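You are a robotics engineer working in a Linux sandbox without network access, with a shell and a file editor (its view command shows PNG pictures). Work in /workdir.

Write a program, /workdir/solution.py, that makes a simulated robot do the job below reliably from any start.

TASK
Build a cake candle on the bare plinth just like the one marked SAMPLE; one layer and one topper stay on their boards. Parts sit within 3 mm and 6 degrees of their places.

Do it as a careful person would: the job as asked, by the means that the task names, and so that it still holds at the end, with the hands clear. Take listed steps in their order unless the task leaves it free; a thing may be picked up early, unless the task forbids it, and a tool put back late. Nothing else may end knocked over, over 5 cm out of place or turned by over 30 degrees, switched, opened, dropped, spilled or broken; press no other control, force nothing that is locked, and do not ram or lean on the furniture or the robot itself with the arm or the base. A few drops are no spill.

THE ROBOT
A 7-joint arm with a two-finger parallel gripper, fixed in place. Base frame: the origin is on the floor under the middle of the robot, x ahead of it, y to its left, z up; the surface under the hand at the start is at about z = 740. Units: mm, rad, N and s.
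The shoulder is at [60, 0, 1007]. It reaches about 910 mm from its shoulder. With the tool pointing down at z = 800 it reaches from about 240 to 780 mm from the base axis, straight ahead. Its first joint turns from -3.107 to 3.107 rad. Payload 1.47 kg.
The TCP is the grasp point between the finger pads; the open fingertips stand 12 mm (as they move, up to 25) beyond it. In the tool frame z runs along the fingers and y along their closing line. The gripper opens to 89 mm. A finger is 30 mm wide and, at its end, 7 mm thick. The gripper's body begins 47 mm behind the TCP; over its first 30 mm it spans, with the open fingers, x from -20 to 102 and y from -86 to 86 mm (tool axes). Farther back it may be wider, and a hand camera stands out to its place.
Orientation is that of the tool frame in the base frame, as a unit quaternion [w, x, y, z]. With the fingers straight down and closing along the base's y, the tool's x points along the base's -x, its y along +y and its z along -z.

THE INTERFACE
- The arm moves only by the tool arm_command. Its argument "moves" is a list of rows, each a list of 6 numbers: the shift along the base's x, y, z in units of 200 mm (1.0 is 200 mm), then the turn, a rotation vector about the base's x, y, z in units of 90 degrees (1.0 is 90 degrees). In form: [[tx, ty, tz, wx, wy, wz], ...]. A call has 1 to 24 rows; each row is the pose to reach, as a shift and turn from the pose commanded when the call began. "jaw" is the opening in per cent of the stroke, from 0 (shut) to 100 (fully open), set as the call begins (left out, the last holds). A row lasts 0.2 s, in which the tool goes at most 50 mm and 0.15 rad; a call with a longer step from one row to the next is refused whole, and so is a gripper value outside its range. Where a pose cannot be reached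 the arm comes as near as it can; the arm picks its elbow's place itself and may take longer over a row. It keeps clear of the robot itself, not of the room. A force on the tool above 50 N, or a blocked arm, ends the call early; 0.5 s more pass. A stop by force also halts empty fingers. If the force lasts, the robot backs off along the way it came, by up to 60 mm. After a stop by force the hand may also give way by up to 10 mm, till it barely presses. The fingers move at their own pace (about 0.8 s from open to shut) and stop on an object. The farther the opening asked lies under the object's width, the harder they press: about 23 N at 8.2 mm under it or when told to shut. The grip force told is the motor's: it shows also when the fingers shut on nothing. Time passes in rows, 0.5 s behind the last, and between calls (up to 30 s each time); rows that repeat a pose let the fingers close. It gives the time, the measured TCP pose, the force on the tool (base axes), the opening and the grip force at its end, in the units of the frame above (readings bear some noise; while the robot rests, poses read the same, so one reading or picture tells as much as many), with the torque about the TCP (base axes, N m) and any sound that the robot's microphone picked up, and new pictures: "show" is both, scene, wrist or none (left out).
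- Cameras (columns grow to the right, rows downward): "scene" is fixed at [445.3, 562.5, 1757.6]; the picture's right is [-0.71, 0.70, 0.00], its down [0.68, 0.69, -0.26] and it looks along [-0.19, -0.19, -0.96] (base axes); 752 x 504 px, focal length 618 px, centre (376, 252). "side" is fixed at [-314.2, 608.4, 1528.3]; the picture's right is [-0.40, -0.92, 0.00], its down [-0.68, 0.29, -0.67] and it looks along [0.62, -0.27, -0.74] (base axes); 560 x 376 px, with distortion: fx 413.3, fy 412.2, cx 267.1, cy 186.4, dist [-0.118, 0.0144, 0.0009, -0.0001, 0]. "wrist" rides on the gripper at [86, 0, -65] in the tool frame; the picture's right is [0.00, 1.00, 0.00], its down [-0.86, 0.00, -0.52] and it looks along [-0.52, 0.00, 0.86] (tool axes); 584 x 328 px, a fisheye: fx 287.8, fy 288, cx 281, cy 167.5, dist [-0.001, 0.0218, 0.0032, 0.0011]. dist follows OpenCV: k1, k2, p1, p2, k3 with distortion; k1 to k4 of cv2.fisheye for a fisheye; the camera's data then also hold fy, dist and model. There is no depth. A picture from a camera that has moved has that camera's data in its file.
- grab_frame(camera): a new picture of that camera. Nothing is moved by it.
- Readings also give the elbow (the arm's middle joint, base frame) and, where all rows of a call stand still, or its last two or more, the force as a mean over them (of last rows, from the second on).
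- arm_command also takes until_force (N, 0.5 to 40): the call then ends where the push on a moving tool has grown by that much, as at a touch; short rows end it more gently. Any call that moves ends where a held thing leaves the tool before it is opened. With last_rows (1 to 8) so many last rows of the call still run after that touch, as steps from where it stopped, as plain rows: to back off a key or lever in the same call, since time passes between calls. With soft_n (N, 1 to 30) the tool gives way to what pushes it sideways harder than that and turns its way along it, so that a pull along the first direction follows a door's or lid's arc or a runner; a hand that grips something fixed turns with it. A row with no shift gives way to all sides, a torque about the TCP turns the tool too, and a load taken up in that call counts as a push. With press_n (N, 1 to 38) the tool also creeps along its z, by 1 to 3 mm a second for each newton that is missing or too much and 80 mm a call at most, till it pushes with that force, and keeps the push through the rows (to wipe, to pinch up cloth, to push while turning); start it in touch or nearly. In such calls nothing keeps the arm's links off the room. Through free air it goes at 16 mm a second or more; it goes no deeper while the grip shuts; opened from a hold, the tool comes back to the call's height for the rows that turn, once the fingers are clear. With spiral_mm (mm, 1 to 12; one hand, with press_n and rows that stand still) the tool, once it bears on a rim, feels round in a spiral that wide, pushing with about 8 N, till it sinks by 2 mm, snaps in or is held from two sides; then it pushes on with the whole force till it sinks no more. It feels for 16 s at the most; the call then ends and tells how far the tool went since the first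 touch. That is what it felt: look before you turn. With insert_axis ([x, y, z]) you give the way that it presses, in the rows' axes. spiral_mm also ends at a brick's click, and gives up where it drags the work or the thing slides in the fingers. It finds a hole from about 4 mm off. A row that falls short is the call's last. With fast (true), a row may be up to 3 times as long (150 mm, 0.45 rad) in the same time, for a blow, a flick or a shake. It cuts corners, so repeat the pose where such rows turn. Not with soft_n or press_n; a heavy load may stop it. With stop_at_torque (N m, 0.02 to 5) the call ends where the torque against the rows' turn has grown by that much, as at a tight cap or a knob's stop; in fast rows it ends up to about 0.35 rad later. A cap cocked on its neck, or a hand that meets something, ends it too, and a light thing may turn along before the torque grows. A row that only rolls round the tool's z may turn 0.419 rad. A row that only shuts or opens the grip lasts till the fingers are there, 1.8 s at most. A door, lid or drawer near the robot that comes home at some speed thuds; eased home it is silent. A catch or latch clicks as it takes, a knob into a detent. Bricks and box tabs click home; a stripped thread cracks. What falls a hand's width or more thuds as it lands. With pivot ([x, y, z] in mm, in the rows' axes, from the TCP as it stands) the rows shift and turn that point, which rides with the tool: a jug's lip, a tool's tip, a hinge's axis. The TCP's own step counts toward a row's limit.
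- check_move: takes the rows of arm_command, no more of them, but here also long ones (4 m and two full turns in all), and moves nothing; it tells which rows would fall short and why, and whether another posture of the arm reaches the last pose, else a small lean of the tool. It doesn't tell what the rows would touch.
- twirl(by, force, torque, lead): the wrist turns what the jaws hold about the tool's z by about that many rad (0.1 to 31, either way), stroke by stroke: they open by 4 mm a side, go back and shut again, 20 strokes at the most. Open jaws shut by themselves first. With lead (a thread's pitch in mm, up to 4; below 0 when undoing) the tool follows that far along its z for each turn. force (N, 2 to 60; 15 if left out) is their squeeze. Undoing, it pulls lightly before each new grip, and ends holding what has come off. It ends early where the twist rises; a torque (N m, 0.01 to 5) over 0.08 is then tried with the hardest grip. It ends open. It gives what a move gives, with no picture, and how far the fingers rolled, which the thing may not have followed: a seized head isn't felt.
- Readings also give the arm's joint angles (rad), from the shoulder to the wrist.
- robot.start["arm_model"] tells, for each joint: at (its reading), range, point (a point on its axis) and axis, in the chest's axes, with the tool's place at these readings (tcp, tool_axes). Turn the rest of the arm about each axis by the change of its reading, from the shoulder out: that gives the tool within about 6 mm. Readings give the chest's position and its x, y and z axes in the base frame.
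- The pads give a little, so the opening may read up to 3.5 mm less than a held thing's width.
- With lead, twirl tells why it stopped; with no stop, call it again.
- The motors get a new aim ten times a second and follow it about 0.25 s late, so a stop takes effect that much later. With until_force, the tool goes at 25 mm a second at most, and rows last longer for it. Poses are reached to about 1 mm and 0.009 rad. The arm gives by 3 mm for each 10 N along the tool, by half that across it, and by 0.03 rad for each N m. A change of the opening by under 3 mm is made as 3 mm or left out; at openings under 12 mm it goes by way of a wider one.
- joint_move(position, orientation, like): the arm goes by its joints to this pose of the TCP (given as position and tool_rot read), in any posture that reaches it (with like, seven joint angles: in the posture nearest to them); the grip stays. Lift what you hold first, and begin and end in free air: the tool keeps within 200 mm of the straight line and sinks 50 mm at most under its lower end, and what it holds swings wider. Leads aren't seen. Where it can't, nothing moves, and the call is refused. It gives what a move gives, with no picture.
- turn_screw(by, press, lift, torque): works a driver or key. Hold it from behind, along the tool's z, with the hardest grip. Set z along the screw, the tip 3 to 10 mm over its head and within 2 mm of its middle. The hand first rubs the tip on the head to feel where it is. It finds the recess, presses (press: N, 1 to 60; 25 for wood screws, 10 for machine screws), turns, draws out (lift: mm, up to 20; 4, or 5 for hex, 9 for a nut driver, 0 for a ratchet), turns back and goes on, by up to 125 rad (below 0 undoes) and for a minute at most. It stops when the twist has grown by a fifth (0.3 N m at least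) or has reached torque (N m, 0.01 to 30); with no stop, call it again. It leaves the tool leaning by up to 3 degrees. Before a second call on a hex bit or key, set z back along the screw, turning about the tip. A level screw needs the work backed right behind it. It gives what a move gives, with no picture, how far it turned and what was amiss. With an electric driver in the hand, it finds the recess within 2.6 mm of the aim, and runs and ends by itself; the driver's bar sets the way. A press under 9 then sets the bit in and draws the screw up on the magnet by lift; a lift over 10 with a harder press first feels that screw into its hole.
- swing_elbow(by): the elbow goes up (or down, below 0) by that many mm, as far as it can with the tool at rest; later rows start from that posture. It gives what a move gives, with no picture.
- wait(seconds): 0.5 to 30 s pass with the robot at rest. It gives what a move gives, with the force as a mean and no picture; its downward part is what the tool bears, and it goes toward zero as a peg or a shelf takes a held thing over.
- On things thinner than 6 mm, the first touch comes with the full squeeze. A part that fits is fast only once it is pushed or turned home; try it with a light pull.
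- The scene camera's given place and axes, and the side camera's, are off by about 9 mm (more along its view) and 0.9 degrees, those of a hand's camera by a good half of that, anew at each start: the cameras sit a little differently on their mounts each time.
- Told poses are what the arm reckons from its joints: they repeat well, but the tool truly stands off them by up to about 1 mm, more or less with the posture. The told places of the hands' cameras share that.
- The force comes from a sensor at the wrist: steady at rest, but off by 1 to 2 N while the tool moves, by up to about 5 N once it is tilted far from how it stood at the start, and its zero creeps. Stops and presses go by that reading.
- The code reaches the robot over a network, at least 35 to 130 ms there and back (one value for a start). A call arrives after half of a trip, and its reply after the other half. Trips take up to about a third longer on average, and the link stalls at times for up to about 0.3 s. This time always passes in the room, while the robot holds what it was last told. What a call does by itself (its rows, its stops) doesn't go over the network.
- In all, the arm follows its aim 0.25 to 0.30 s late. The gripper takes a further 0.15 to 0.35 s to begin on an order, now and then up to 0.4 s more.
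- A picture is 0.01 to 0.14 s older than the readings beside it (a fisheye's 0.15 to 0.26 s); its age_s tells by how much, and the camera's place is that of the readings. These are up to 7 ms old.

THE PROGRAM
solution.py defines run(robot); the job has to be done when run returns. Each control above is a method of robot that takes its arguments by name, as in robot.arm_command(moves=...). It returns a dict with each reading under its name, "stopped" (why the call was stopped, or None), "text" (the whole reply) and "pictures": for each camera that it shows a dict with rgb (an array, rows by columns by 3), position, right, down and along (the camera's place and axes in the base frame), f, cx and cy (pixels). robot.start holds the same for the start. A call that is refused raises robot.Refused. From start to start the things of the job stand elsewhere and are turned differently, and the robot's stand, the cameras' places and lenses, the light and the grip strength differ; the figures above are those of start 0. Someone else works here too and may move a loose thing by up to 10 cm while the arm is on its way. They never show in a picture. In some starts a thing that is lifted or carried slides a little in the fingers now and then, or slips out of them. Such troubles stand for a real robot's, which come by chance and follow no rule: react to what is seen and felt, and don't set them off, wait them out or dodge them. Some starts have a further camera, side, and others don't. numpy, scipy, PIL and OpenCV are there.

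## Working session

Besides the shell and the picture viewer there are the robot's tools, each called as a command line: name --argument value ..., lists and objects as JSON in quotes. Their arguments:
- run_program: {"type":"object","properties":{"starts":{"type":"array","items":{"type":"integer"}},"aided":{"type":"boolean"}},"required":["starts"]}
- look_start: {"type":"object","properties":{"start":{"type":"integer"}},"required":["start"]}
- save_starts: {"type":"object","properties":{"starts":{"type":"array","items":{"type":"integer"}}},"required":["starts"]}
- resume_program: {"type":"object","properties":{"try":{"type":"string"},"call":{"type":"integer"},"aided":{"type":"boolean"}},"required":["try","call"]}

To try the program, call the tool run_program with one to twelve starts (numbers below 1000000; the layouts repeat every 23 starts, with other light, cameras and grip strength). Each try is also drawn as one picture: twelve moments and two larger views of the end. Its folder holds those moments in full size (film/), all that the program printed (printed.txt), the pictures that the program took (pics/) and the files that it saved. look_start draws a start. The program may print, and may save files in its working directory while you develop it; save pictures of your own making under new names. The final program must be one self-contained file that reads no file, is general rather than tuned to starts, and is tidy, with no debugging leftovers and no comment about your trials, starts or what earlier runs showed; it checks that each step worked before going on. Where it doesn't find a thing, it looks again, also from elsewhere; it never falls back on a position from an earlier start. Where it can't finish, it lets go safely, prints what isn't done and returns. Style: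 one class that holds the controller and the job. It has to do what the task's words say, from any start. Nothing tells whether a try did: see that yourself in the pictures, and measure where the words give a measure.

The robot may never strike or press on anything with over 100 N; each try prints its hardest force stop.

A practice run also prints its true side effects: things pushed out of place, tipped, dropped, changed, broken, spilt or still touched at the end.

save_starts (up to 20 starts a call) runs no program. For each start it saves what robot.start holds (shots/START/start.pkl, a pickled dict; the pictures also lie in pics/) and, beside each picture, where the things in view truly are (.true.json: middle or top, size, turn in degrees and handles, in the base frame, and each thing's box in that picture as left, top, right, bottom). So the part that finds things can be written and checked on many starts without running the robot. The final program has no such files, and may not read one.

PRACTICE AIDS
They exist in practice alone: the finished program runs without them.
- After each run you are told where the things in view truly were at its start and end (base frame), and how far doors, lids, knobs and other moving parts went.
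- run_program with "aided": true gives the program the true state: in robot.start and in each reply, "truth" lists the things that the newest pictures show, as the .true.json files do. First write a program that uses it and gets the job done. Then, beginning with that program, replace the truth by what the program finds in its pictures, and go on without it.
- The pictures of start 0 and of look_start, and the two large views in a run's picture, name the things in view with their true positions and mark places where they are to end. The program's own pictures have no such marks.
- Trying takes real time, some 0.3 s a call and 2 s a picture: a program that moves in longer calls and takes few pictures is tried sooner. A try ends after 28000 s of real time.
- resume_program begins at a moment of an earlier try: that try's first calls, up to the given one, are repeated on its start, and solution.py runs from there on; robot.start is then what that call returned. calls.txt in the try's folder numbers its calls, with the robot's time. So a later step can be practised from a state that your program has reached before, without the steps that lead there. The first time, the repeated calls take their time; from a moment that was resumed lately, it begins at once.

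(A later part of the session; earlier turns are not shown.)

```bash
cd /workdir && wc -l src/*.py && cat build.py && cat src/s0.py src/s1.py
```

```text
  276 src/s0.py
  154 src/s1.py
   72 src/s2.py
  111 src/s3.py
  171 src/s4.py
  118 src/s5.py
  148 src/s6.py
  290 src/s7.py
   92 src/s8.py
 1432 total
import sys,glob,re
parts=sorted(glob.glob('src/s[0-9].py'))
core=''.join(open(p).read() for p in parts)
open('core.py','w').write(core)
if sys.argv[1:]:
    out=core+''.join(open(f).read() for f in sys.argv[1:])
else:
    out=core.replace("    def note(self, *words):\n        pass\n\n","")
    out=''.join(l for l in out.splitlines(True) if not re.match(r'\s*self\.(note\(|dbg2? |miss )',l))
    out=re.sub(r'\n+def run\(robot\)','\n\n\ndef run(robot)',out)
open('solution.py','w').write(out)
"""Builds a copy of the sample cake candle on the bare plinth.

Lengths are in mm, angles in rad, and a pose is a 4 x 4 matrix in the base frame. A part's
origin is the middle of the face that it stands on, with z up and x along its longer side.
"""
import contextlib
import functools
import itertools
from types import SimpleNamespace as Record

import cv2
import numpy as np
from scipy import ndimage, optimize, spatial
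from scipy.spatial.transform import Rotation

# The arm and the hand.
STROKE = 89.0
STRAIGHTEST_ELBOW = 0.68
FINGERS = [0, 1, 4, 5]      # which of the hand's boxes are the fingers
CAMERA_DOWN = 0.54          # the tool's pitch at which the wrist camera looks straight down
MAP_STEP = 2.5
APPROACH = 45.0             # the length of the guarded way down to a part
TOUCH = 7.0                 # the force, in N, that ends a guarded move
PICK_PLAY, RELEASE_PLAY = 14.0, 7.0     # how much wider than a part the fingers open

# The kit.
TABLE_HEIGHT = 740.0
BOARD = np.array([168.0, 296.0, 12.0])
PLINTH = np.array([172.0, 80.0, 16.0])
LAYER = np.array([136.0, 50.0, 12.0])
WICKS = (-26.0, 26.0)
WICK_LENGTH = 87.0
PEG_HOLES = (0.0, -52.0, 52.0)
PEG_LENGTH = 9.0
LAYER_COUNT = 5

# Where the camera goes: distances and bearings of the usual and of a wider survey, and the views
# of the plinth as a turn of the hand and the camera's place ahead of, beside and above it.
SURVEYS = ((400, 530, 660, 790), (-0.55, 0.0, 0.55)), ((720, 590, 460), (-0.8, -0.27, 0.27, 0.8))
PLINTH_VIEWS = ((0.0, 0, 70, 225), (-1.2, 115, 0, 195), (-2.4, 120, 0, 200), (0.0, 165, 0, 200),
                (0.0, 0, -70, 225), (1.2, 52, 0, 215), (2.4, 115, 0, 195))

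# Tolerances of the job, and how often a part is tried.
PLACE_ERROR = 3.0
TURN_ERROR = np.radians(6)
TRIES = 12

LAYERS = ("brown", "pink", "yellow", "cream", "white", "green")
PEGGED = ("heart", "strawberry", "macaron", "blueberry")

# Logarithms of brightness, red/green and blue/green, less those of the grey table.
COLOURS = {
    "brown": (-0.7, 0.33, -0.19), "pink": (0.1, 0.42, 0.15), "yellow": (-0.1, 0.19, -0.82),
    "cream": (0.3, 0.07, -0.21), "white": (0.3, 0.02, -0.01), "green": (-0.1, -0.23, -0.36),
    "heart": (-0.2, 0.76, 0.34), "strawberry": (-0.8, 1.2, -0.08), "macaron": (0.0, 0.27, 0.49),
    "blueberry": (-0.6, -0.22, 0.46), "swirl": (0.0, 0.06, -0.095),
    "wood": (-0.7, 0.31, -0.26), "table": (0.0, 0.0, 0.0),
}
# Radius against height of the round toppers, and of the heart's foot.
PROFILES = {
    "swirl": ((7.5, 0), (10.2, 2), (11, 4.5), (9.8, 8.5), (7.8, 12.5), (3.6, 18)),
    "strawberry": ((5.5, 0), (8.8, 3), (10.4, 8), (9.8, 13), (7.4, 18.5), (2.8, 24)),
    "macaron": ((8.5, 0), (10.8, 2.5), (10.9, 10), (10.8, 14.5), (8, 17), (2, 18)),
    "blueberry": ((4.5, 0), (8, 3.5), (9.4, 8.5), (8.6, 13), (6.5, 16.5)),
    "heart": ((6.3, 0), (6.3, 2)),
    "lump": ((15, 10),),        # what any topper fits into, however it lies
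}
# The tilts at which a topper comes to rest when it isn't upright.
RESTING_TILTS = {"swirl": (90, 128), "strawberry": (101,), "macaron": (90, 180),
                 "blueberry": (100, 150, 180), "heart": (92,)}

UP = np.array([0.0, 0.0, 1.0])
MOTIONS = np.eye(6)
OUTWARD = np.array([(np.cos(angle), np.sin(angle)) for angle in np.radians(range(0, 360, 8))])


class Setback(Exception):
    """Something went otherwise than planned; the step is worth another try."""


def shift(x=0.0, y=0.0, z=0.0):
    frame = np.eye(4)
    frame[:3, 3] = x, y, z
    return frame


def turn(x=0.0, y=0.0, z=0.0):
    frame = np.eye(4)
    frame[:3, :3] = cv2.Rodrigues(np.array([x, y, z], float))[0]
    return frame


def pose(axes, position):
    frame = shift(*position)
    frame[:3, :3] = axes
    return frame


def apply(frame, points):
    return np.asarray(points) @ frame[:3, :3].T + frame[:3, 3]


def offset(start, goal):
    """The shift and the rotation vector, in base axes, that lead from one pose to another."""
    rotation = Rotation.from_matrix(goal[:3, :3] @ start[:3, :3].T)
    return goal[:3, 3] - start[:3, 3], rotation.as_rotvec()


def gap(first, second):
    return np.linalg.norm(first[:3, 3] - second[:3, 3])


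def heading(frame):
    return np.arctan2(frame[1, 0], frame[0, 0])


def tilt(frame):
    return np.arccos(np.clip(frame[2, 2], -1, 1))


def turn_between(first, second):
    cosine = (np.vdot(first[:3, :3], second[:3, :3]) - 1) / 2
    return np.arccos(np.clip(cosine, -1, 1))


def hand_axes(bearing, pitch):
    """The tool pointing down, with its camera towards `bearing`, then pitched that way."""
    return turn(z=bearing) @ turn(x=np.pi) @ turn(y=pitch)


def direction(angle):
    return np.stack([np.cos(angle), np.sin(angle), np.zeros_like(angle)], -1)


def circle(count):
    return direction(np.arange(count) * 2 * np.pi / count)


def grid(*axes):
    return np.stack(np.meshgrid(*axes, indexing="ij"), -1).astype(float)


def peak(score):
    """The row and column of a map's maximum, to a fraction of a cell; None if on the border."""
    row, column = np.unravel_index(score.argmax(), score.shape)
    if not (0 < row < score.shape[0] - 1 and 0 < column < score.shape[1] - 1):
        return None
    before, middle, after = np.c_[score[row - 1:row + 2, column], score[row, column - 1:column + 2]]
    return (row, column) + (before - after) / (2 * (before + after - 2 * middle) - 1e-12)


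def box_points(low, high, step):
    """Points on the faces of a box."""
    counts = (np.subtract(high, low) / step).astype(int) + 2
    points = grid(*map(np.linspace, low, high, counts)).reshape(-1, 3)
    return points[((points == low) | (points == high)).any(1)]


def outline(points):
    return cv2.convexHull(np.float32(points[:, :2]))


def distance_to(polygon, points):
    """How near points come to an outline, seen from above; below zero inside it."""
    return -max(cv2.pointPolygonTest(polygon, (x, y), True) for x, y, _ in points)


def slab(size, below=0.0):
    """The corners of a box that stands on the origin, sunk by so much."""
    return box_points(size * (-0.5, -0.5, 0), size * (0.5, 0.5, 1), np.inf) - below * UP


def fingertip(opening):
    """How far the fingertips stand beyond the TCP."""
    return np.sqrt(55.0 ** 2 - (opening / 2 - 9.035) ** 2) - 30.04


def backed_off(tool, way):
    """The tool moved upwards, but square to its closing line, so that the pads rub on nothing."""
    up = UP - tool[:3, 1] * tool[2, 1]
    return shift(*way * up / np.linalg.norm(up)) @ tool


def hand_boxes(opening):
    """The hand as boxes (low corner, high corner) in the tool frame, the fingers first."""
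    half, tip = opening / 2, fingertip(opening)
    one_side = np.array([[(-15, half, tip - 14), (15, half + 8, tip)],
                         [(-15, half, tip - 36), (15, half + 16, tip - 14)],
                         [(-20, half, -47), (20, half + 30, tip - 36)],
                         [(-10, half, -85), (10, 61 + 0.29 * opening, tip - 50)]])
    other_side = np.sort(one_side * (1, -1, 1), axis=1)
    body = [[(-20, -58, -77), (20, 58, -47)], [(-40, -58, -190), (40, 58, -77)],
            [(-60, -60, -290), (60, 60, -190)]]
    camera = [[(30, -22, -130), (105, 22, -56)]]
    return np.concatenate([one_side, other_side, body, camera])


@functools.lru_cache(None)
def hand_points(*openings):
    """Points on the fingers and on the rest of the hand, at each of these openings."""
    boxes = np.array([hand_boxes(opening) for opening in openings])
    parts = (boxes[:, FINGERS], 2.5), (np.delete(boxes, FINGERS, axis=1), 8)
    return [np.unique(np.concatenate([box_points(*box, step) for box in part.reshape(-1, 2, 3)]),
                      axis=0) for part, step in parts]


@functools.lru_cache(None)
def shape(kind):
    """Points on a part's surface, in its own frame."""
    if kind in LAYERS:
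        points = box_points(LAYER * (-0.5, -0.5, 0), LAYER * (0.5, 0.5, 1), 4)
        return points[np.linalg.norm(np.maximum(np.abs(points[:, :2]) - (58, 15), 0), axis=1) < 11]
    radii, heights = np.transpose(PROFILES[kind])
    levels = np.union1d(heights, np.arange(0, heights[-1], 3))
    rings = [circle(24) * np.interp(level, heights, radii) + level * UP for level in levels]
    if kind == "heart":
        rings += [circle(24)[:, [0, 2, 1]] * radius + (x, y, 17) for x in (-5.6, 5.6)
                  for y, radius in ((-6, 3.6), (-3.5, 6), (3.5, 6), (6, 3.6))]
    if kind in PEGGED:
        rings += [circle(12) * radius - UP * PEG_LENGTH * share
                  for radius, share in ((3.5, 0.4), (3.5, 0.85), (2.4, 1))]
    return np.concatenate(rings)


def spins(kind):
    """The turns about its own axis that leave a part looking the same."""
    count = 2 if kind in LAYERS or kind == "heart" else 24
    return np.array([turn(z=angle) for angle in np.arange(count) * 2 * np.pi / count])


@functools.lru_cache(None)
def grips(kind):
    """The ways to hold a part, the safest first: the risk, its width, and the tool in its frame."""
    places, pitches, asides = [0], np.arange(-4, 17) * 0.2, (0, -5, 5, -9, 9, -12, 12)
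    if kind in LAYERS:
        places, pitches, asides = np.arange(-45, 46, 15), np.arange(-2, 5) * 0.15, [0]
        edge = shift(0, LAYER[1] / 2 - 5, LAYER[2] / 2) @ turn(x=-np.pi / 2)
        faces = [(LAYER[1], shift(z=LAYER[2] / 2))]
        faces += [(LAYER[2], edge @ spin) for spin in spins(kind)]
    elif kind == "heart":
        faces = [(12, shift(z=13)), (23, shift(z=17) @ turn(z=np.pi / 2))]
    else:
        radius, height = max(PROFILES[kind])
        faces = [(2 * radius, shift(z=height))]
    ways = []
    for (rank, (width, face)), along, pitch, aside, depth in itertools.product(
            enumerate(faces), places, pitches, asides, (10, 7.5, 6, 4.5, 3)):
        pad = min(15 - abs(aside), depth)
        risk = 2 * abs(pitch) + abs(along) / 25 + 6 / pad + abs(aside) / 50 + 1.5 * bool(rank)
        grasp = shift(along) @ face @ hand_axes(0, pitch)
        ways.append((risk, width, grasp @ shift(-aside, 0, depth - fingertip(width))))
    return sorted(ways, key=lambda way: way[0])


def key_points(kind):
    """What is looked for in a picture: a layer's wick holes, or the middle of a topper."""
    return grid(WICKS, [0], LAYER[2:]).reshape(2, 3) if kind in LAYERS else np.array([10 * UP])


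def likeness(colours, kind):
    """From 0 to 1, how well colours suit a kind of thing, lit or shaded; 0 where unseen."""
    light, *tint = COLOURS[kind]
    hue = np.linalg.norm(colours[..., 1:] - tint, axis=-1) / (0.03 + 0.2 * np.hypot(*tint))
    shade = np.maximum(np.abs(colours[..., 0] - light + 0.15) - 0.55, 0) / 0.2
    return np.nan_to_num(np.exp(-(hue ** 2 + shade ** 2) / 2))


def ring_mean(image, inner, outer, step, side=(0, 0)):
    """The mean over a ring round each cell of a map, or over the ring's half on one side."""
    span = np.arange(-int(outer / step), int(outer / step) + 1) * step
    cells = grid(span, span)
    radius = np.linalg.norm(cells, axis=-1)
    ring = (inner <= radius) & (radius <= outer) & (cells @ side >= 0)
    return cv2.filter2D(np.float32(image), -1, np.float32(ring / ring.sum()))


class CakeBuilder:
    """The arm's controller and the job."""

    def __init__(self, robot):
        self.robot = robot
        self.state = robot.start
        self.arm = robot.start["arm_model"]
        self.chest = pose(np.transpose(self.state["chest axes"]), self.state["chest position"])
        self.shoulder = apply(self.chest, self.arm["point"][1])
        x, y, z = self.arm["tool_axes"] @ np.subtract(self.arm["point"][5], self.arm["tcp"])
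        links = np.linalg.norm(np.diff(self.arm["point"][1::2], axis=0), axis=1)
        self.wrist, self.arm_length = z * UP, links.sum() + np.hypot(x, y)
        self.lens = robot.start["pictures"]["wrist"]
        axes = np.transpose([self.lens[axis] for axis in ("right", "down", "along")])
        camera = pose(Rotation.from_matrix(axes).as_matrix(), self.lens["position"])
        self.mount = np.linalg.inv(self.tool) @ camera
        self.table = TABLE_HEIGHT
        self.table_colour = np.zeros(3, np.float32)
        self.plinth = self.sample = self.granite = self.bare = self.held = None
        self.boards, self.parts, self.steps = [], [], []
        self.setbacks = 0
        self.dbg2 = []

    # ---------------------------------------------------------------- the arm

    @property
    def tool(self):
        w, x, y, z = self.state["tool_rot"]
        return pose(Rotation.from_quat([x, y, z, w]).as_matrix(), self.state["position"])

    def bearing(self, point):
        return np.arctan2(point[1] - self.shoulder[1], point[0] - self.shoulder[0])

    def forward(self, joints):
        """The tool's pose and the Jacobian at these joint angles."""
        frame, points, axes = self.chest, [], []
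        changes = joints - self.arm["at"]
        for point, axis, change in zip(self.arm["point"], self.arm["axis"], changes):
            points.append(apply(frame, point))
            axes.append(frame[:3, :3] @ axis)
            joint = turn(*np.multiply(axis, change))
            joint[:3, 3] = point - joint[:3, :3] @ point
            frame = frame @ joint
        tool = frame @ pose(np.transpose(self.arm["tool_axes"]), self.arm["tcp"])
        return tool, np.c_[np.cross(axes, tool[:3, 3] - points), axes].T

    def solve(self, goal):
        """Joint angles that reach a pose with the elbow up and room to spare, or None."""
        if np.linalg.norm(apply(goal, self.wrist) - self.shoulder) > self.arm_length:
            return None
        low, high = np.transpose(self.arm["range"])
        low[6], high[6] = low[6] + 0.3, high[6] - 0.3
        weights = np.repeat([1 / 300, 1], 3)
        for wrist_roll in (0.0, 2.2, -2.2):
            joints = np.array([self.bearing(goal[:3, 3]), 0.4, 0, 1.8, wrist_roll, 1.2, 0])
            joints[6] = heading(np.linalg.inv(self.forward(joints)[0]) @ goal)
            for _ in range(20):
                tool, jacobian = self.forward(joints)
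                error = np.concatenate(offset(tool, goal)) * weights
                if np.linalg.norm(error) < 1e-3:
                    joints = (joints + np.pi) % (2 * np.pi) - np.pi
                    if joints[5] > 0.3 and np.all((low + 0.06 < joints) & (joints < high - 0.06)):
                        return joints
                    break
                jacobian = np.delete(jacobian, 2, axis=1) * weights[:, None]
                step = np.linalg.solve(jacobian.T @ jacobian + 1e-4 * np.eye(6), jacobian.T @ error)
                joints += np.insert(step, 2, 0) / max(1, np.abs(step).max() / 0.6)
                joints[3] = max(joints[3], STRAIGHTEST_ELBOW)
        return None

    def within_reach(self, goal):
        """The pose, drawn towards the shoulder by as much as the arm needs."""
        inward = -direction(self.bearing(goal[:3, 3]))
        for back in range(0, 200, 5):
            if self.solve(shift(*back * inward) @ goal) is not None:
                return shift(*back * inward) @ goal
        return goal

    def raised(self, tool, hold=None):
        """The pose, lifted so that the hand and its load would pass over the wicks."""
        points, hold = list(hand_points(20, STROKE)), hold or self.held
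        if hold:
            points.append(apply(np.linalg.inv(hold.grasp), shape(hold.part.kind)))
        lowest = (np.concatenate(points) @ tool[2, :3]).min() + tool[2, 3]
        return shift(z=max(self.table + PLINTH[2] + WICK_LENGTH + 10 - lowest, 0)) @ tool

    def update(self, reply):
        """Takes in the readings after a move, and notices when the load has been lost."""
        self.state = reply
        if self.held and reply["gripper_width"] < self.held.reading - 6:
            part, self.held = self.held.part, None
            part.pose, part.dropped = shift(*self.tool[:2, 3], self.table + BOARD[2] / 2), True
            raise Setback(f"the {part.kind} part slipped out of the fingers")

    def command(self, poses, **options):
        offsets = [offset(self.tool, goal) for goal in poses]
        rows = [np.r_[way / 200, rotation / (np.pi / 2)].tolist() for way, rotation in offsets]
        self.update(self.robot.arm_command(moves=rows, **options))

    def move(self, *goals, pace=40.0, settle=1, **options):
        """Goes through the goals on straight lines; tells how far from the last it ends."""
        poses, start = [], self.tool
        for goal in goals:
            way, rotation = offset(start, goal)
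            rows = int(max(np.linalg.norm(way) / pace, np.linalg.norm(rotation) / 0.125)) + 1
            for share in np.linspace(0, 1, rows + 1)[1:]:
                axes = (turn(*rotation * share) @ start)[:3, :3]
                poses.append(pose(axes, start[:3, 3] + way * share))
            start = goal
        poses += [start] * settle
        for first in range(0, len(poses), 24):
            self.command(poses[first:first + 24], **options)
            if self.state["stopped"] or gap(self.tool, poses[first:first + 24][-1]) > 8:
                break
        return gap(self.tool, start)

    def set_opening(self, opening):
        self.command([self.tool] * 3, jaw=float(np.clip(100 * opening / STROKE, 0, 100)))

    def rise(self):
        clear = self.raised(self.tool)
        if gap(clear, self.tool) > 2 and self.move(self.within_reach(clear), settle=0) > 8:
            raise Setback("the hand could not rise")

    def repose(self, goal, joints):
        """Goes by the joints to a pose well above the goal, so as to bring the elbow up again."""
        start, goal = (self.within_reach(shift(z=55) @ end) for end in (self.tool, goal))
        self.move(start, settle=0)
        x, y, z, w = Rotation.from_matrix(goal[:3, :3]).as_quat()
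        with contextlib.suppress(self.robot.Refused):
            self.update(self.robot.joint_move(position=goal[:3, 3].tolist(),
                                              orientation=[w, x, y, z], like=joints.tolist()))

    def travel(self, goal, opening=None):
        """Goes up, across by way of the joints' own path, and down to a pose in free air."""
        over = self.within_reach(self.raised(goal))
        joints = self.solve(over)
        if joints is None:
            raise Setback("a pose is out of reach")
        options = {} if opening is None else {"jaw": min(100 * opening / STROKE, 100.0)}
        self.rise()
        for again in (False, True):
            if again or abs(self.state["joint angles"][2]) > 0.6:
                self.repose(over, joints)
            start = np.array(self.state["joint angles"])
            shares = np.linspace(0, 1, int(np.abs(joints - start).max() / 0.5) + 2)[1:-1]
            way = [self.raised(self.forward(start + (joints - start) * s)[0]) for s in shares]
            if self.move(*way, over, settle=2, **options) < 3 and turn_between(self.tool, over) < 0.03:
                break
        else:
            raise Setback("the arm did not get where it was going")
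        if gap(over, goal) > 1 and self.move(goal, settle=2) > 3:
            raise Setback("the arm was held up on its way down")
```

```bash
cd /workdir && cat src/s2.py src/s3.py src/s4.py
```

```text
    # ---------------------------------------------------------------- the wrist camera

    def photograph(self):
        """A view whose pixels hold the logarithms of brightness, red/green and blue/green."""
        rgb = self.robot.grab_frame(camera="wrist")["pictures"]["wrist"]["rgb"]
        light = np.log(cv2.GaussianBlur(rgb.astype(np.float32), (0, 0), 0.5) + 4)
        red, green, blue = light.transpose(2, 0, 1)
        image = np.dstack([light.mean(2), red - green, blue - green])
        return Record(tool=self.tool, opening=self.state["gripper_width"], image=image)

    def project(self, view, points):
        local = apply(np.linalg.inv(view.tool @ self.mount), points)
        radius = np.hypot(local[..., 0], local[..., 1]) + 1e-9
        angle = np.arctan2(radius, local[..., 2])
        bent = angle * np.polyval([*self.lens["dist"][::-1], 1], angle ** 2) / radius
        focal, centre = (self.lens["f"], self.lens["fy"]), (self.lens["cx"], self.lens["cy"])
        return local[..., :2] * bent[..., None] * focal + centre

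    def pixel_colours(self, view, pixels):
        """The colours of these pixels, relative to the table's; NaN where unseen."""
        rows = np.float32(pixels).reshape(len(pixels), -1, 2)
        seen = cv2.remap(view.image, rows, None, cv2.INTER_LINEAR, borderValue=(np.nan,) * 3)
        return seen.reshape(*pixels.shape[:-1], 3) - self.table_colour

    def colours(self, view, points):
        return self.pixel_colours(view, self.project(view, points))

    def eye(self, view):
        return apply(view.tool, self.mount[:3, 3])

    def rays(self, view, pixels):
        """The camera's place and the unit directions of these pixels."""
        focal, centre = (self.lens["f"], self.lens["fy"]), (self.lens["cx"], self.lens["cy"])
        plane = (pixels - centre) / focal
        angle = bent = np.linalg.norm(plane, axis=-1, keepdims=True) + 1e-9
        for _ in range(6):
            angle = bent / np.polyval([*self.lens["dist"][::-1], 1], angle ** 2)
        local = np.concatenate([plane * np.sin(angle) / bent, np.cos(angle)], -1)
        camera = view.tool @ self.mount
        return camera[:3, 3], local @ camera[:3, :3].T

    def ground_points(self, view, pixels, height):
        eye, rays = self.rays(view, pixels)
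        return eye + rays * (height - eye[2]) / rays[..., 2:]

    def without(self, view, *things, fingers=True):
        """A copy of a view in which the fingers and these convex clouds of points are unseen."""
        image, clouds = view.image.copy(), list(things)
        if fingers:
            for low, high in hand_boxes(view.opening)[FINGERS]:
                clouds.append(apply(view.tool, box_points(low - 8, high + 8, 12)))
        for cloud in clouds:
            outline = cv2.convexHull(np.int32(self.project(view, cloud).round()))
            cv2.fillConvexPoly(image, outline, (np.nan,) * 3)
        return Record(tool=view.tool, opening=view.opening, image=image)

    def look(self, eye, target, bearing=None):
        """Photographs the target's points from `eye`, or from as near to it as the arm can."""
        bearing = self.bearing(eye) if bearing is None else bearing
        inward, size = -direction(self.bearing(eye)), np.array(self.lens["rgb"].shape[1::-1])
        swings = sorted(np.arange(-5, 6) * 0.5, key=abs)
        for back, swing, less in itertools.product(range(0, 250, 50), swings, (0.0, 0.2, 0.4)):
            way = np.mean(target, 0) - eye - back * inward
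            pitch = CAMERA_DOWN + np.arctan2(way @ direction(bearing + swing), -way[2])
            goal = hand_axes(bearing + swing, np.clip(pitch, -0.15, 0.6) - less)
            goal = self.raised(shift(*eye + back * inward - apply(goal, self.mount[:3, 3])) @ goal)
            pixels = self.project(Record(tool=goal), target)
            if np.all((20 < pixels) & (pixels < size - (20, 60))) and self.solve(goal) is not None:
                self.travel(goal, STROKE if self.held is None else None)
                return self.photograph()
        raise Setback("a viewpoint is out of reach")

    # ---------------------------------------------------------------- plinths and boards

    def mosaic(self, views, height):
        """A map of the views at one height: its points and their colours, rows along x."""
        eyes = np.array([self.eye(view) for view in views])
        low, high = eyes.min(0) - 300, eyes.max(0) + 300
        points = grid(np.arange(low[0], high[0], MAP_STEP), np.arange(low[1], high[1], MAP_STEP),
                      [height])[:, :, 0]
        colours = np.full(points.shape, np.nan, np.float32)
        nearest = np.full(points.shape[:2], np.inf)
        for view, eye in zip(views, eyes):
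            seen = self.colours(self.without(view), points)
            distance = np.linalg.norm(points - eye, axis=-1)
            better = (distance < nearest) & np.isfinite(seen[..., 0])
            colours[better], nearest[better] = seen[better], distance[better]
        return points, colours

    @staticmethod
    def find_slab(points, evidence, size, border):
        """The rectangle with the most evidence along its inside edge and the least outside."""
        reach = np.arange(-1, 1.001, MAP_STEP / 200) * 200
        cells, best = grid(reach, reach, [0])[:, :, 0], (-np.inf, None)
        for yaw in np.radians(np.arange(0, 180, 4)):
            out = (np.abs(apply(turn(z=-yaw), cells)) - size / 2)[..., :2].max(-1)
            inside, around = (-border < out) & (out < 0), (0 < out) & (out < 14)
            kernel = np.float32(inside / inside.sum() - around / around.sum())
            score = cv2.filter2D(np.float32(evidence), -1, kernel, borderType=cv2.BORDER_CONSTANT)
            if score.max() > best[0]:
                best = score.max(), shift(*points.reshape(-1, 3)[score.argmax()]) @ turn(z=yaw)
        return best

    def find_plinth(self, views):
        """The rough pose of the bare plinth's top: a whole rectangle of grey speckle."""
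        points, colours = self.mosaic(views, self.table + PLINTH[2])
        light = np.nan_to_num(colours[..., 0])
        speckle = np.sqrt(np.abs(cv2.cornerMinEigenVal(light, 3)))
        grey = (np.linalg.norm(colours[..., 1:], axis=-1) < 0.15) & (light > -1.0)
        evidence = np.clip(speckle / 0.04 - 0.6, 0, 1) * grey
        return self.find_slab(points, evidence, PLINTH, 40)

    def texture(self, view, frame, size, step):
        """The view's fine pattern of brightness on the xy plane of a frame; zero where unseen."""
        axes = [np.arange(-side / 2, side / 2 + 0.01, step) for side in size]
        light = self.colours(view, apply(frame, grid(*axes, [0])[:, :, 0]))[..., 0]
        seen = np.isfinite(light)

        def blurred(radius):
            total = cv2.GaussianBlur(np.nan_to_num(light), (0, 0), radius / step)
            return total / (cv2.GaussianBlur(np.float32(seen), (0, 0), radius / step) + 1e-6)

        return np.where(seen, blurred(0.6) - blurred(3.0), 0)

    def match_granite(self, views, top, slack):
        """Pixels at which pairs of views show the same spots of the plinth's top."""
        step, half, size = 0.5, 20, np.array([240, 150])
        slack, matches = int(slack / step), []
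        maps = [self.texture(self.without(view), top, size, step) for view in views]
        spots = grid(np.arange(-66, 67, 22), (-22, 0, 22)).reshape(-1, 2)
        for first, second in itertools.combinations(range(len(views)), 2):
            pairs = []
            for spot in spots:
                row, column = np.int32((spot + size / 2) / step)
                patch, area = (maps[index][row - r:row + r + 1, column - r:column + r + 1]
                               for index, r in ((first, half), (second, half + slack)))
                score = cv2.matchTemplate(area, patch, cv2.TM_CCOEFF_NORMED)
                found = peak(score)
                if patch.all() and score.max() > 0.6 and found is not None:
                    pairs.append([[*spot, 0], [*(spot + (found - slack) * step), 0]])
            if len(pairs) >= 4:
                points = apply(top, pairs)
                matches.append([(views[index], self.project(views[index], points[:, side]))
                                for side, index in enumerate((first, second))])
        return matches

    def calibrate(self, views, top):
        """Finds the camera's mount and the height at which all views of the granite agree."""
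        def disagreement(change, mount, matches):
            self.mount = mount @ shift(*change[:3]) @ turn(*change[3:6] / 100)
            spots = [[self.ground_points(view, pixels, top[2, 3] + change[6])
                      for view, pixels in match] for match in matches]
            return np.concatenate([(first - second)[:, :2].ravel() for first, second in spots])

        for slack in (26, 4, 2):
            mount, matches = self.mount, self.match_granite(views, top, slack)
            if len(matches) < len(views):
                return None
            fit = optimize.least_squares(disagreement, np.zeros(7), loss="cauchy",
                                         f_scale=slack / 8, args=(mount, matches))
            error = np.median(np.abs(disagreement(fit.x, mount, matches)))
            top = shift(z=fit.x[6]) @ top
        self.dbg = error, len(matches)
        return top if error < 0.5 else None

    def find_wicks(self, views, top):
        """The exact pose of the plinth's top, from its two cream wicks over the grey stone."""
        heights = np.arange(20, WICK_LENGTH - 5, 6)
        for slack, step in ((24, 1.0), (7, 0.35)):
            span, feet = np.arange(-slack, slack + 0.01, step), []
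            for along in WICKS:
                points = apply(top, grid(span + along, span, heights))
                cream = [-self.colours(view, points)[..., 2] for view in views]
                votes = np.nan_to_num(np.clip(cream, 0.02, 0.1)).mean((0, 3))
                votes = cv2.GaussianBlur(votes, (0, 0), 1.5 / step)
                if peak(votes) is None or votes.max() < 0.045:
                    return None
                feet.append(apply(top, [*(peak(votes) * step - slack + (along, 0)), 0]))
            line = feet[1] - feet[0]
            top = shift(*np.mean(feet, 0)) @ turn(z=np.arctan2(line[1], line[0]))
        self.dbg += np.linalg.norm(line), votes.max()
        return top if abs(np.linalg.norm(line) - np.ptp(WICKS)) < 1.5 else None

    # ---------------------------------------------------------------- parts

    def sightings(self, kind, view, height):
        """The key points of all that looks like a kind of part, as if they lay at this height."""
        step, eye = 1.25, self.eye(view)
        span = np.arange(-1.15, 1.15, step / (eye[2] - height)) * (eye[2] - height)
        points = grid(eye[0] + span, eye[1] + span, [height])[:, :, 0]
        colours = self.colours(view, points)
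        alike = likeness(colours, kind)
        if kind in LAYERS:
            light = np.nan_to_num(colours[..., 0])
            around = [ring_mean(light, 6, 10, step, side) for side in circle(4)[:, :2]]
            score = (np.min(around, 0) - ring_mean(light, 0, 4, step)) * 2.5
            score *= ring_mean(alike, 6, 14, step) > 0.4
        else:
            score = ring_mean(alike, 0, 8, step) - ring_mean(alike, 19, 24, step)
        tops = (score > 0.35) & (score == ndimage.maximum_filter(score, 15))
        spots = points[tops][np.argsort(-score[tops])][:30]
        if kind not in LAYERS:
            return list(spots[:, None])
        pairs = [np.array(pair) for pair in itertools.combinations(spots, 2)]
        scores = np.array([self.layer_score(kind, view, *pair) for pair in pairs])
        return [pairs[index] for index in np.argsort(-scores) if scores[index] > 0.75]

    def layer_score(self, kind, view, first, second):
        """The share of a layer's face that has an even wax colour, were these its wick holes."""
        line = (second - first) / np.ptp(WICKS)
        if abs(np.linalg.norm(line) - 1) > 0.2:
            return 0
        top = pose(np.c_[line, np.cross(UP, line), UP], (first + second) / 2)
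        spots = grid(np.linspace(-60, 60, 21), (-19, -14, -9, 9, 14, 19), [0])
        face = self.colours(view, apply(top, spots))[:, :, 0]
        tint = np.median(np.nan_to_num(face[..., 1:]), (0, 1))
        if min(LAYERS + ("wood",), key=lambda k: np.linalg.norm(tint - COLOURS[k][1:])) != kind:
            return 0
        even = np.abs(np.diff(face[..., 0], axis=0)).max(1) < 0.15
        return np.mean(likeness(face, kind) > 0.4) * (3 + even.mean()) / 4

    def silhouette(self, kind, view, middle):
        """The pixels round a point that have a topper's colour rather than its surroundings'."""
        scale = self.lens["f"] / np.linalg.norm(middle - self.eye(view))
        span = np.arange(-27, 27, 0.25)
        cells = grid(span, span)
        pixels = self.project(view, middle) + cells * scale
        tints, own = self.pixel_colours(view, pixels)[..., 1:], np.array(COLOURS[kind][1:])
        limit, off = max(np.linalg.norm(own) / 2, 0.14), np.linalg.norm(tints - own, axis=-1)
        mask = off < limit
        ring = self.project(view, middle) + circle(24)[:, :2] * 24 * scale
        for ground in self.pixel_colours(view, ring)[:, 1:]:
            if np.linalg.norm(ground - own) > limit / 2:
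                mask &= off < 2 * np.linalg.norm(tints - ground, axis=-1)
        brush = cv2.getStructuringElement(cv2.MORPH_ELLIPSE, (11, 11))
        labels, _ = ndimage.label(cv2.morphologyEx(np.uint8(mask), cv2.MORPH_OPEN, brush))
        near = labels[np.linalg.norm(cells, axis=-1) < 10]
        return pixels[np.isin(labels, near[near > 0])]

    def topper_edges(self, kind, view, frame, extents):
        """A topper's outermost points, their directions, and how far its silhouette is off."""
        points = shape(kind)
        points = apply(frame, points[points[:, 2] >= 0] if tilt(frame) < 0.6 else points)
        reach = self.project(view, points) @ OUTWARD.T
        offsets = extents - reach.max(0)
        blur = np.clip(np.median(offsets), -1.2, 1.2)
        return points[reach.argmax(0)], OUTWARD, offsets - blur, np.ones(len(OUTWARD))

    def layer_edges(self, kind, view, frame, reach):
        """Points on a layer's outline and hole rims, their normals, and the edges seen nearby."""
        edges = [((x * 68, y, 11.5), (x, 0, 0)) for x in (-1, 1) for y in range(-14, 15, 4)]
        edges += [((x, y * 25, 11.5), (0, y, 0)) for y in (-1, 1) for x in range(-56, 57, 7)]
        edges += [(hole + 4.5 * out, -out) for hole in key_points(kind) for out in circle(20)]
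        points, outward = np.transpose(edges, (1, 0, 2))
        eye = apply(np.linalg.inv(frame), self.eye(view))
        points[(((eye - points) * outward).sum(1) > 0) & (points[:, 2] < LAYER[2]), 2] = 0.5
        pixels, along, out = (self.project(view, apply(frame, points + way))
                              for way in (0, np.cross(UP, outward), outward))
        normals = (along - pixels)[:, ::-1] * (1, -1)
        normals *= np.sign(((out - pixels) * normals).sum(1, keepdims=True))
        normals /= np.linalg.norm(normals, axis=1, keepdims=True)
        steps = np.linspace(-reach, reach, 25)[:, None]
        wax, inner, outer = (self.pixel_colours(view, pixels[:, None] + normals[:, None] * way)
                             for way in (steps - 2.5, steps - 0.8, steps + 0.8))
        change = np.linalg.norm((np.exp(outer - wax) - np.exp(inner - wax)) * (1, 2, 2), axis=-1)
        strength = change * likeness(wax, kind)
        weights = np.nan_to_num(strength * np.exp(-(steps.T / reach) ** 2)) ** 4 + 1e-15
        offsets = weights @ steps[:, 0] / weights.sum(1)
        return apply(frame, points), normals, offsets, np.tanh(strength.max(1) / 0.1)

    def fit(self, kind, views, frame, motions, extents=None):
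        """Moves a part's pose onto its edges in the views; gives the pose and the fit's quality.

        The motions are rows of shifts along, and turns about, the axes of the part's frame.
        """
        middle = key_points(kind).mean(0)
        motions = motions / np.repeat([1, np.ptp(shape(kind)[:, 0]) / 2], 3)
        if kind not in LAYERS and extents is None:
            extents = self.extents(kind, views, apply(frame, middle))

        def moved(by):
            return frame @ shift(*middle + by[:3]) @ turn(*by[3:]) @ shift(*-middle)

        for reach in np.geomspace(6, 2, 7):
            rows = []
            nudges = [moved(motion / 10) @ np.linalg.inv(frame) for motion in motions]
            for index, view in enumerate(views):
                points, normals, *seen = (
                    self.layer_edges(kind, view, frame, reach) if kind in LAYERS
                    else self.topper_edges(kind, view, frame, extents[index]))
                flow = self.project(view, np.array([apply(nudge, points) for nudge in nudges]))
                slopes = 10 * ((flow - self.project(view, points)) * normals).sum(-1).T
                rows.append(np.column_stack([slopes, *seen]))
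            rows = np.concatenate(rows)
            known = rows[np.isfinite(rows).all(1)]
            slopes, offsets, strength = known[:, :-2], known[:, -2], known[:, -1]
            change = np.zeros(len(motions))
            for _ in range(3):
                miss = offsets - slopes @ change
                weighted = slopes.T * strength ** 2 / (1 + (miss * 2.5 / reach) ** 2)
                change = np.linalg.solve(weighted @ slopes + 0.1 * np.eye(len(change)),
                                         weighted @ offsets)
            frame = moved(change @ motions)
        self.miss = miss
        return frame, np.sum(strength / (1 + miss ** 2)) / max(len(known), len(rows) / 2)

    def extents(self, kind, views, middle):
        """How far a topper's silhouette reaches in all directions of each view."""
        masks = [self.silhouette(kind, view, middle) for view in views]
        return [(mask @ OUTWARD.T).max(0) if len(mask) else np.nan for mask in masks]

    def triangulate(self, views, points):
        """Where the lines from the views' cameras through their points meet."""
        eyes = np.array([self.eye(view) for view in views])
        rays = points - eyes
        across = np.eye(3) - np.einsum("ni,nj->nij", rays, rays / (rays ** 2).sum(1)[:, None])
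        return np.linalg.solve(across.sum(0), np.einsum("nij,nj->i", across, eyes))

    def measure_layer(self, kind, views, sightings):
        """A layer's pose, flat or aslant, from its holes in each view; and the fit's quality."""
        way = np.diff(sightings[0], axis=0)
        pairs = [pair[::1 if np.vdot(np.diff(pair, axis=0), way) > 0 else -1] for pair in sightings]
        holes = np.array([self.triangulate(views, hole) for hole in np.swapaxes(pairs, 0, 1)])
        x, y, z = holes[1] - holes[0]
        top = shift(*holes.mean(0)) @ turn(z=np.arctan2(y, x))
        flat = self.fit(kind, views, top @ shift(z=-LAYER[2]), MOTIONS[[0, 1, 2, 5]])
        top = top @ turn(y=-np.arctan2(z, np.hypot(x, y)))
        aslant = max((self.fit(kind, views, top @ turn(x=roll) @ shift(z=-LAYER[2]), MOTIONS)
                      for roll in (0, -0.25, 0.25, -0.5, 0.5)), key=lambda fit: fit[1])
        self.dbg = round(flat[1], 2), round(aslant[1], 2), round(np.degrees(tilt(aslant[0])))
        return aslant if aslant[1] > flat[1] + 0.04 and tilt(aslant[0]) > 0.06 else flat

    def measure_topper(self, kind, views, sightings, supposed):
        """A topper's pose, upright or fallen, from its middle in each view; and the quality."""
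        middle = self.triangulate(views, np.concatenate(sightings))
        extents = self.extents(kind, views, middle)
        yaws = heading(self.plinth) + np.arange(8) * np.pi / 4

        def best(rest, yaws, turns):
            rest = turn(x=np.radians(rest)) @ shift(*-key_points(kind)[0])
            motions = np.r_[MOTIONS[:3], [[0, 0, 0, *rest[2, :3]]] * turns or np.zeros((0, 6))]
            return max((self.fit(kind, views, shift(*middle) @ turn(z=yaw) @ rest, motions, extents)
                        for yaw in yaws), key=lambda fit: fit[1])

        upright = best(0, yaws[:4], True) if kind == "heart" else best(0, yaws[:1], False)
        fallen = max((best(rest, yaws, True) for rest in RESTING_TILTS[kind]), key=lambda f: f[1])
        leaning = self.fit(kind, views, fallen[0], MOTIONS, extents)
        self.dbg = [(round(q, 2), round(np.degrees(tilt(f)))) for f, q in (upright, fallen, leaning)]
        sunk = apply(upright[0], shape(kind))[:, 2].min() < self.table - 5
        credit = 0.2 if tilt(supposed) < 0.1 and gap(supposed, upright[0]) < 3 else 0.06
        if not sunk and upright[1] + credit > max(fallen[1], leaning[1] - 0.15):
            return upright
        return leaning if leaning[1] > fallen[1] + 0.15 else fallen
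```

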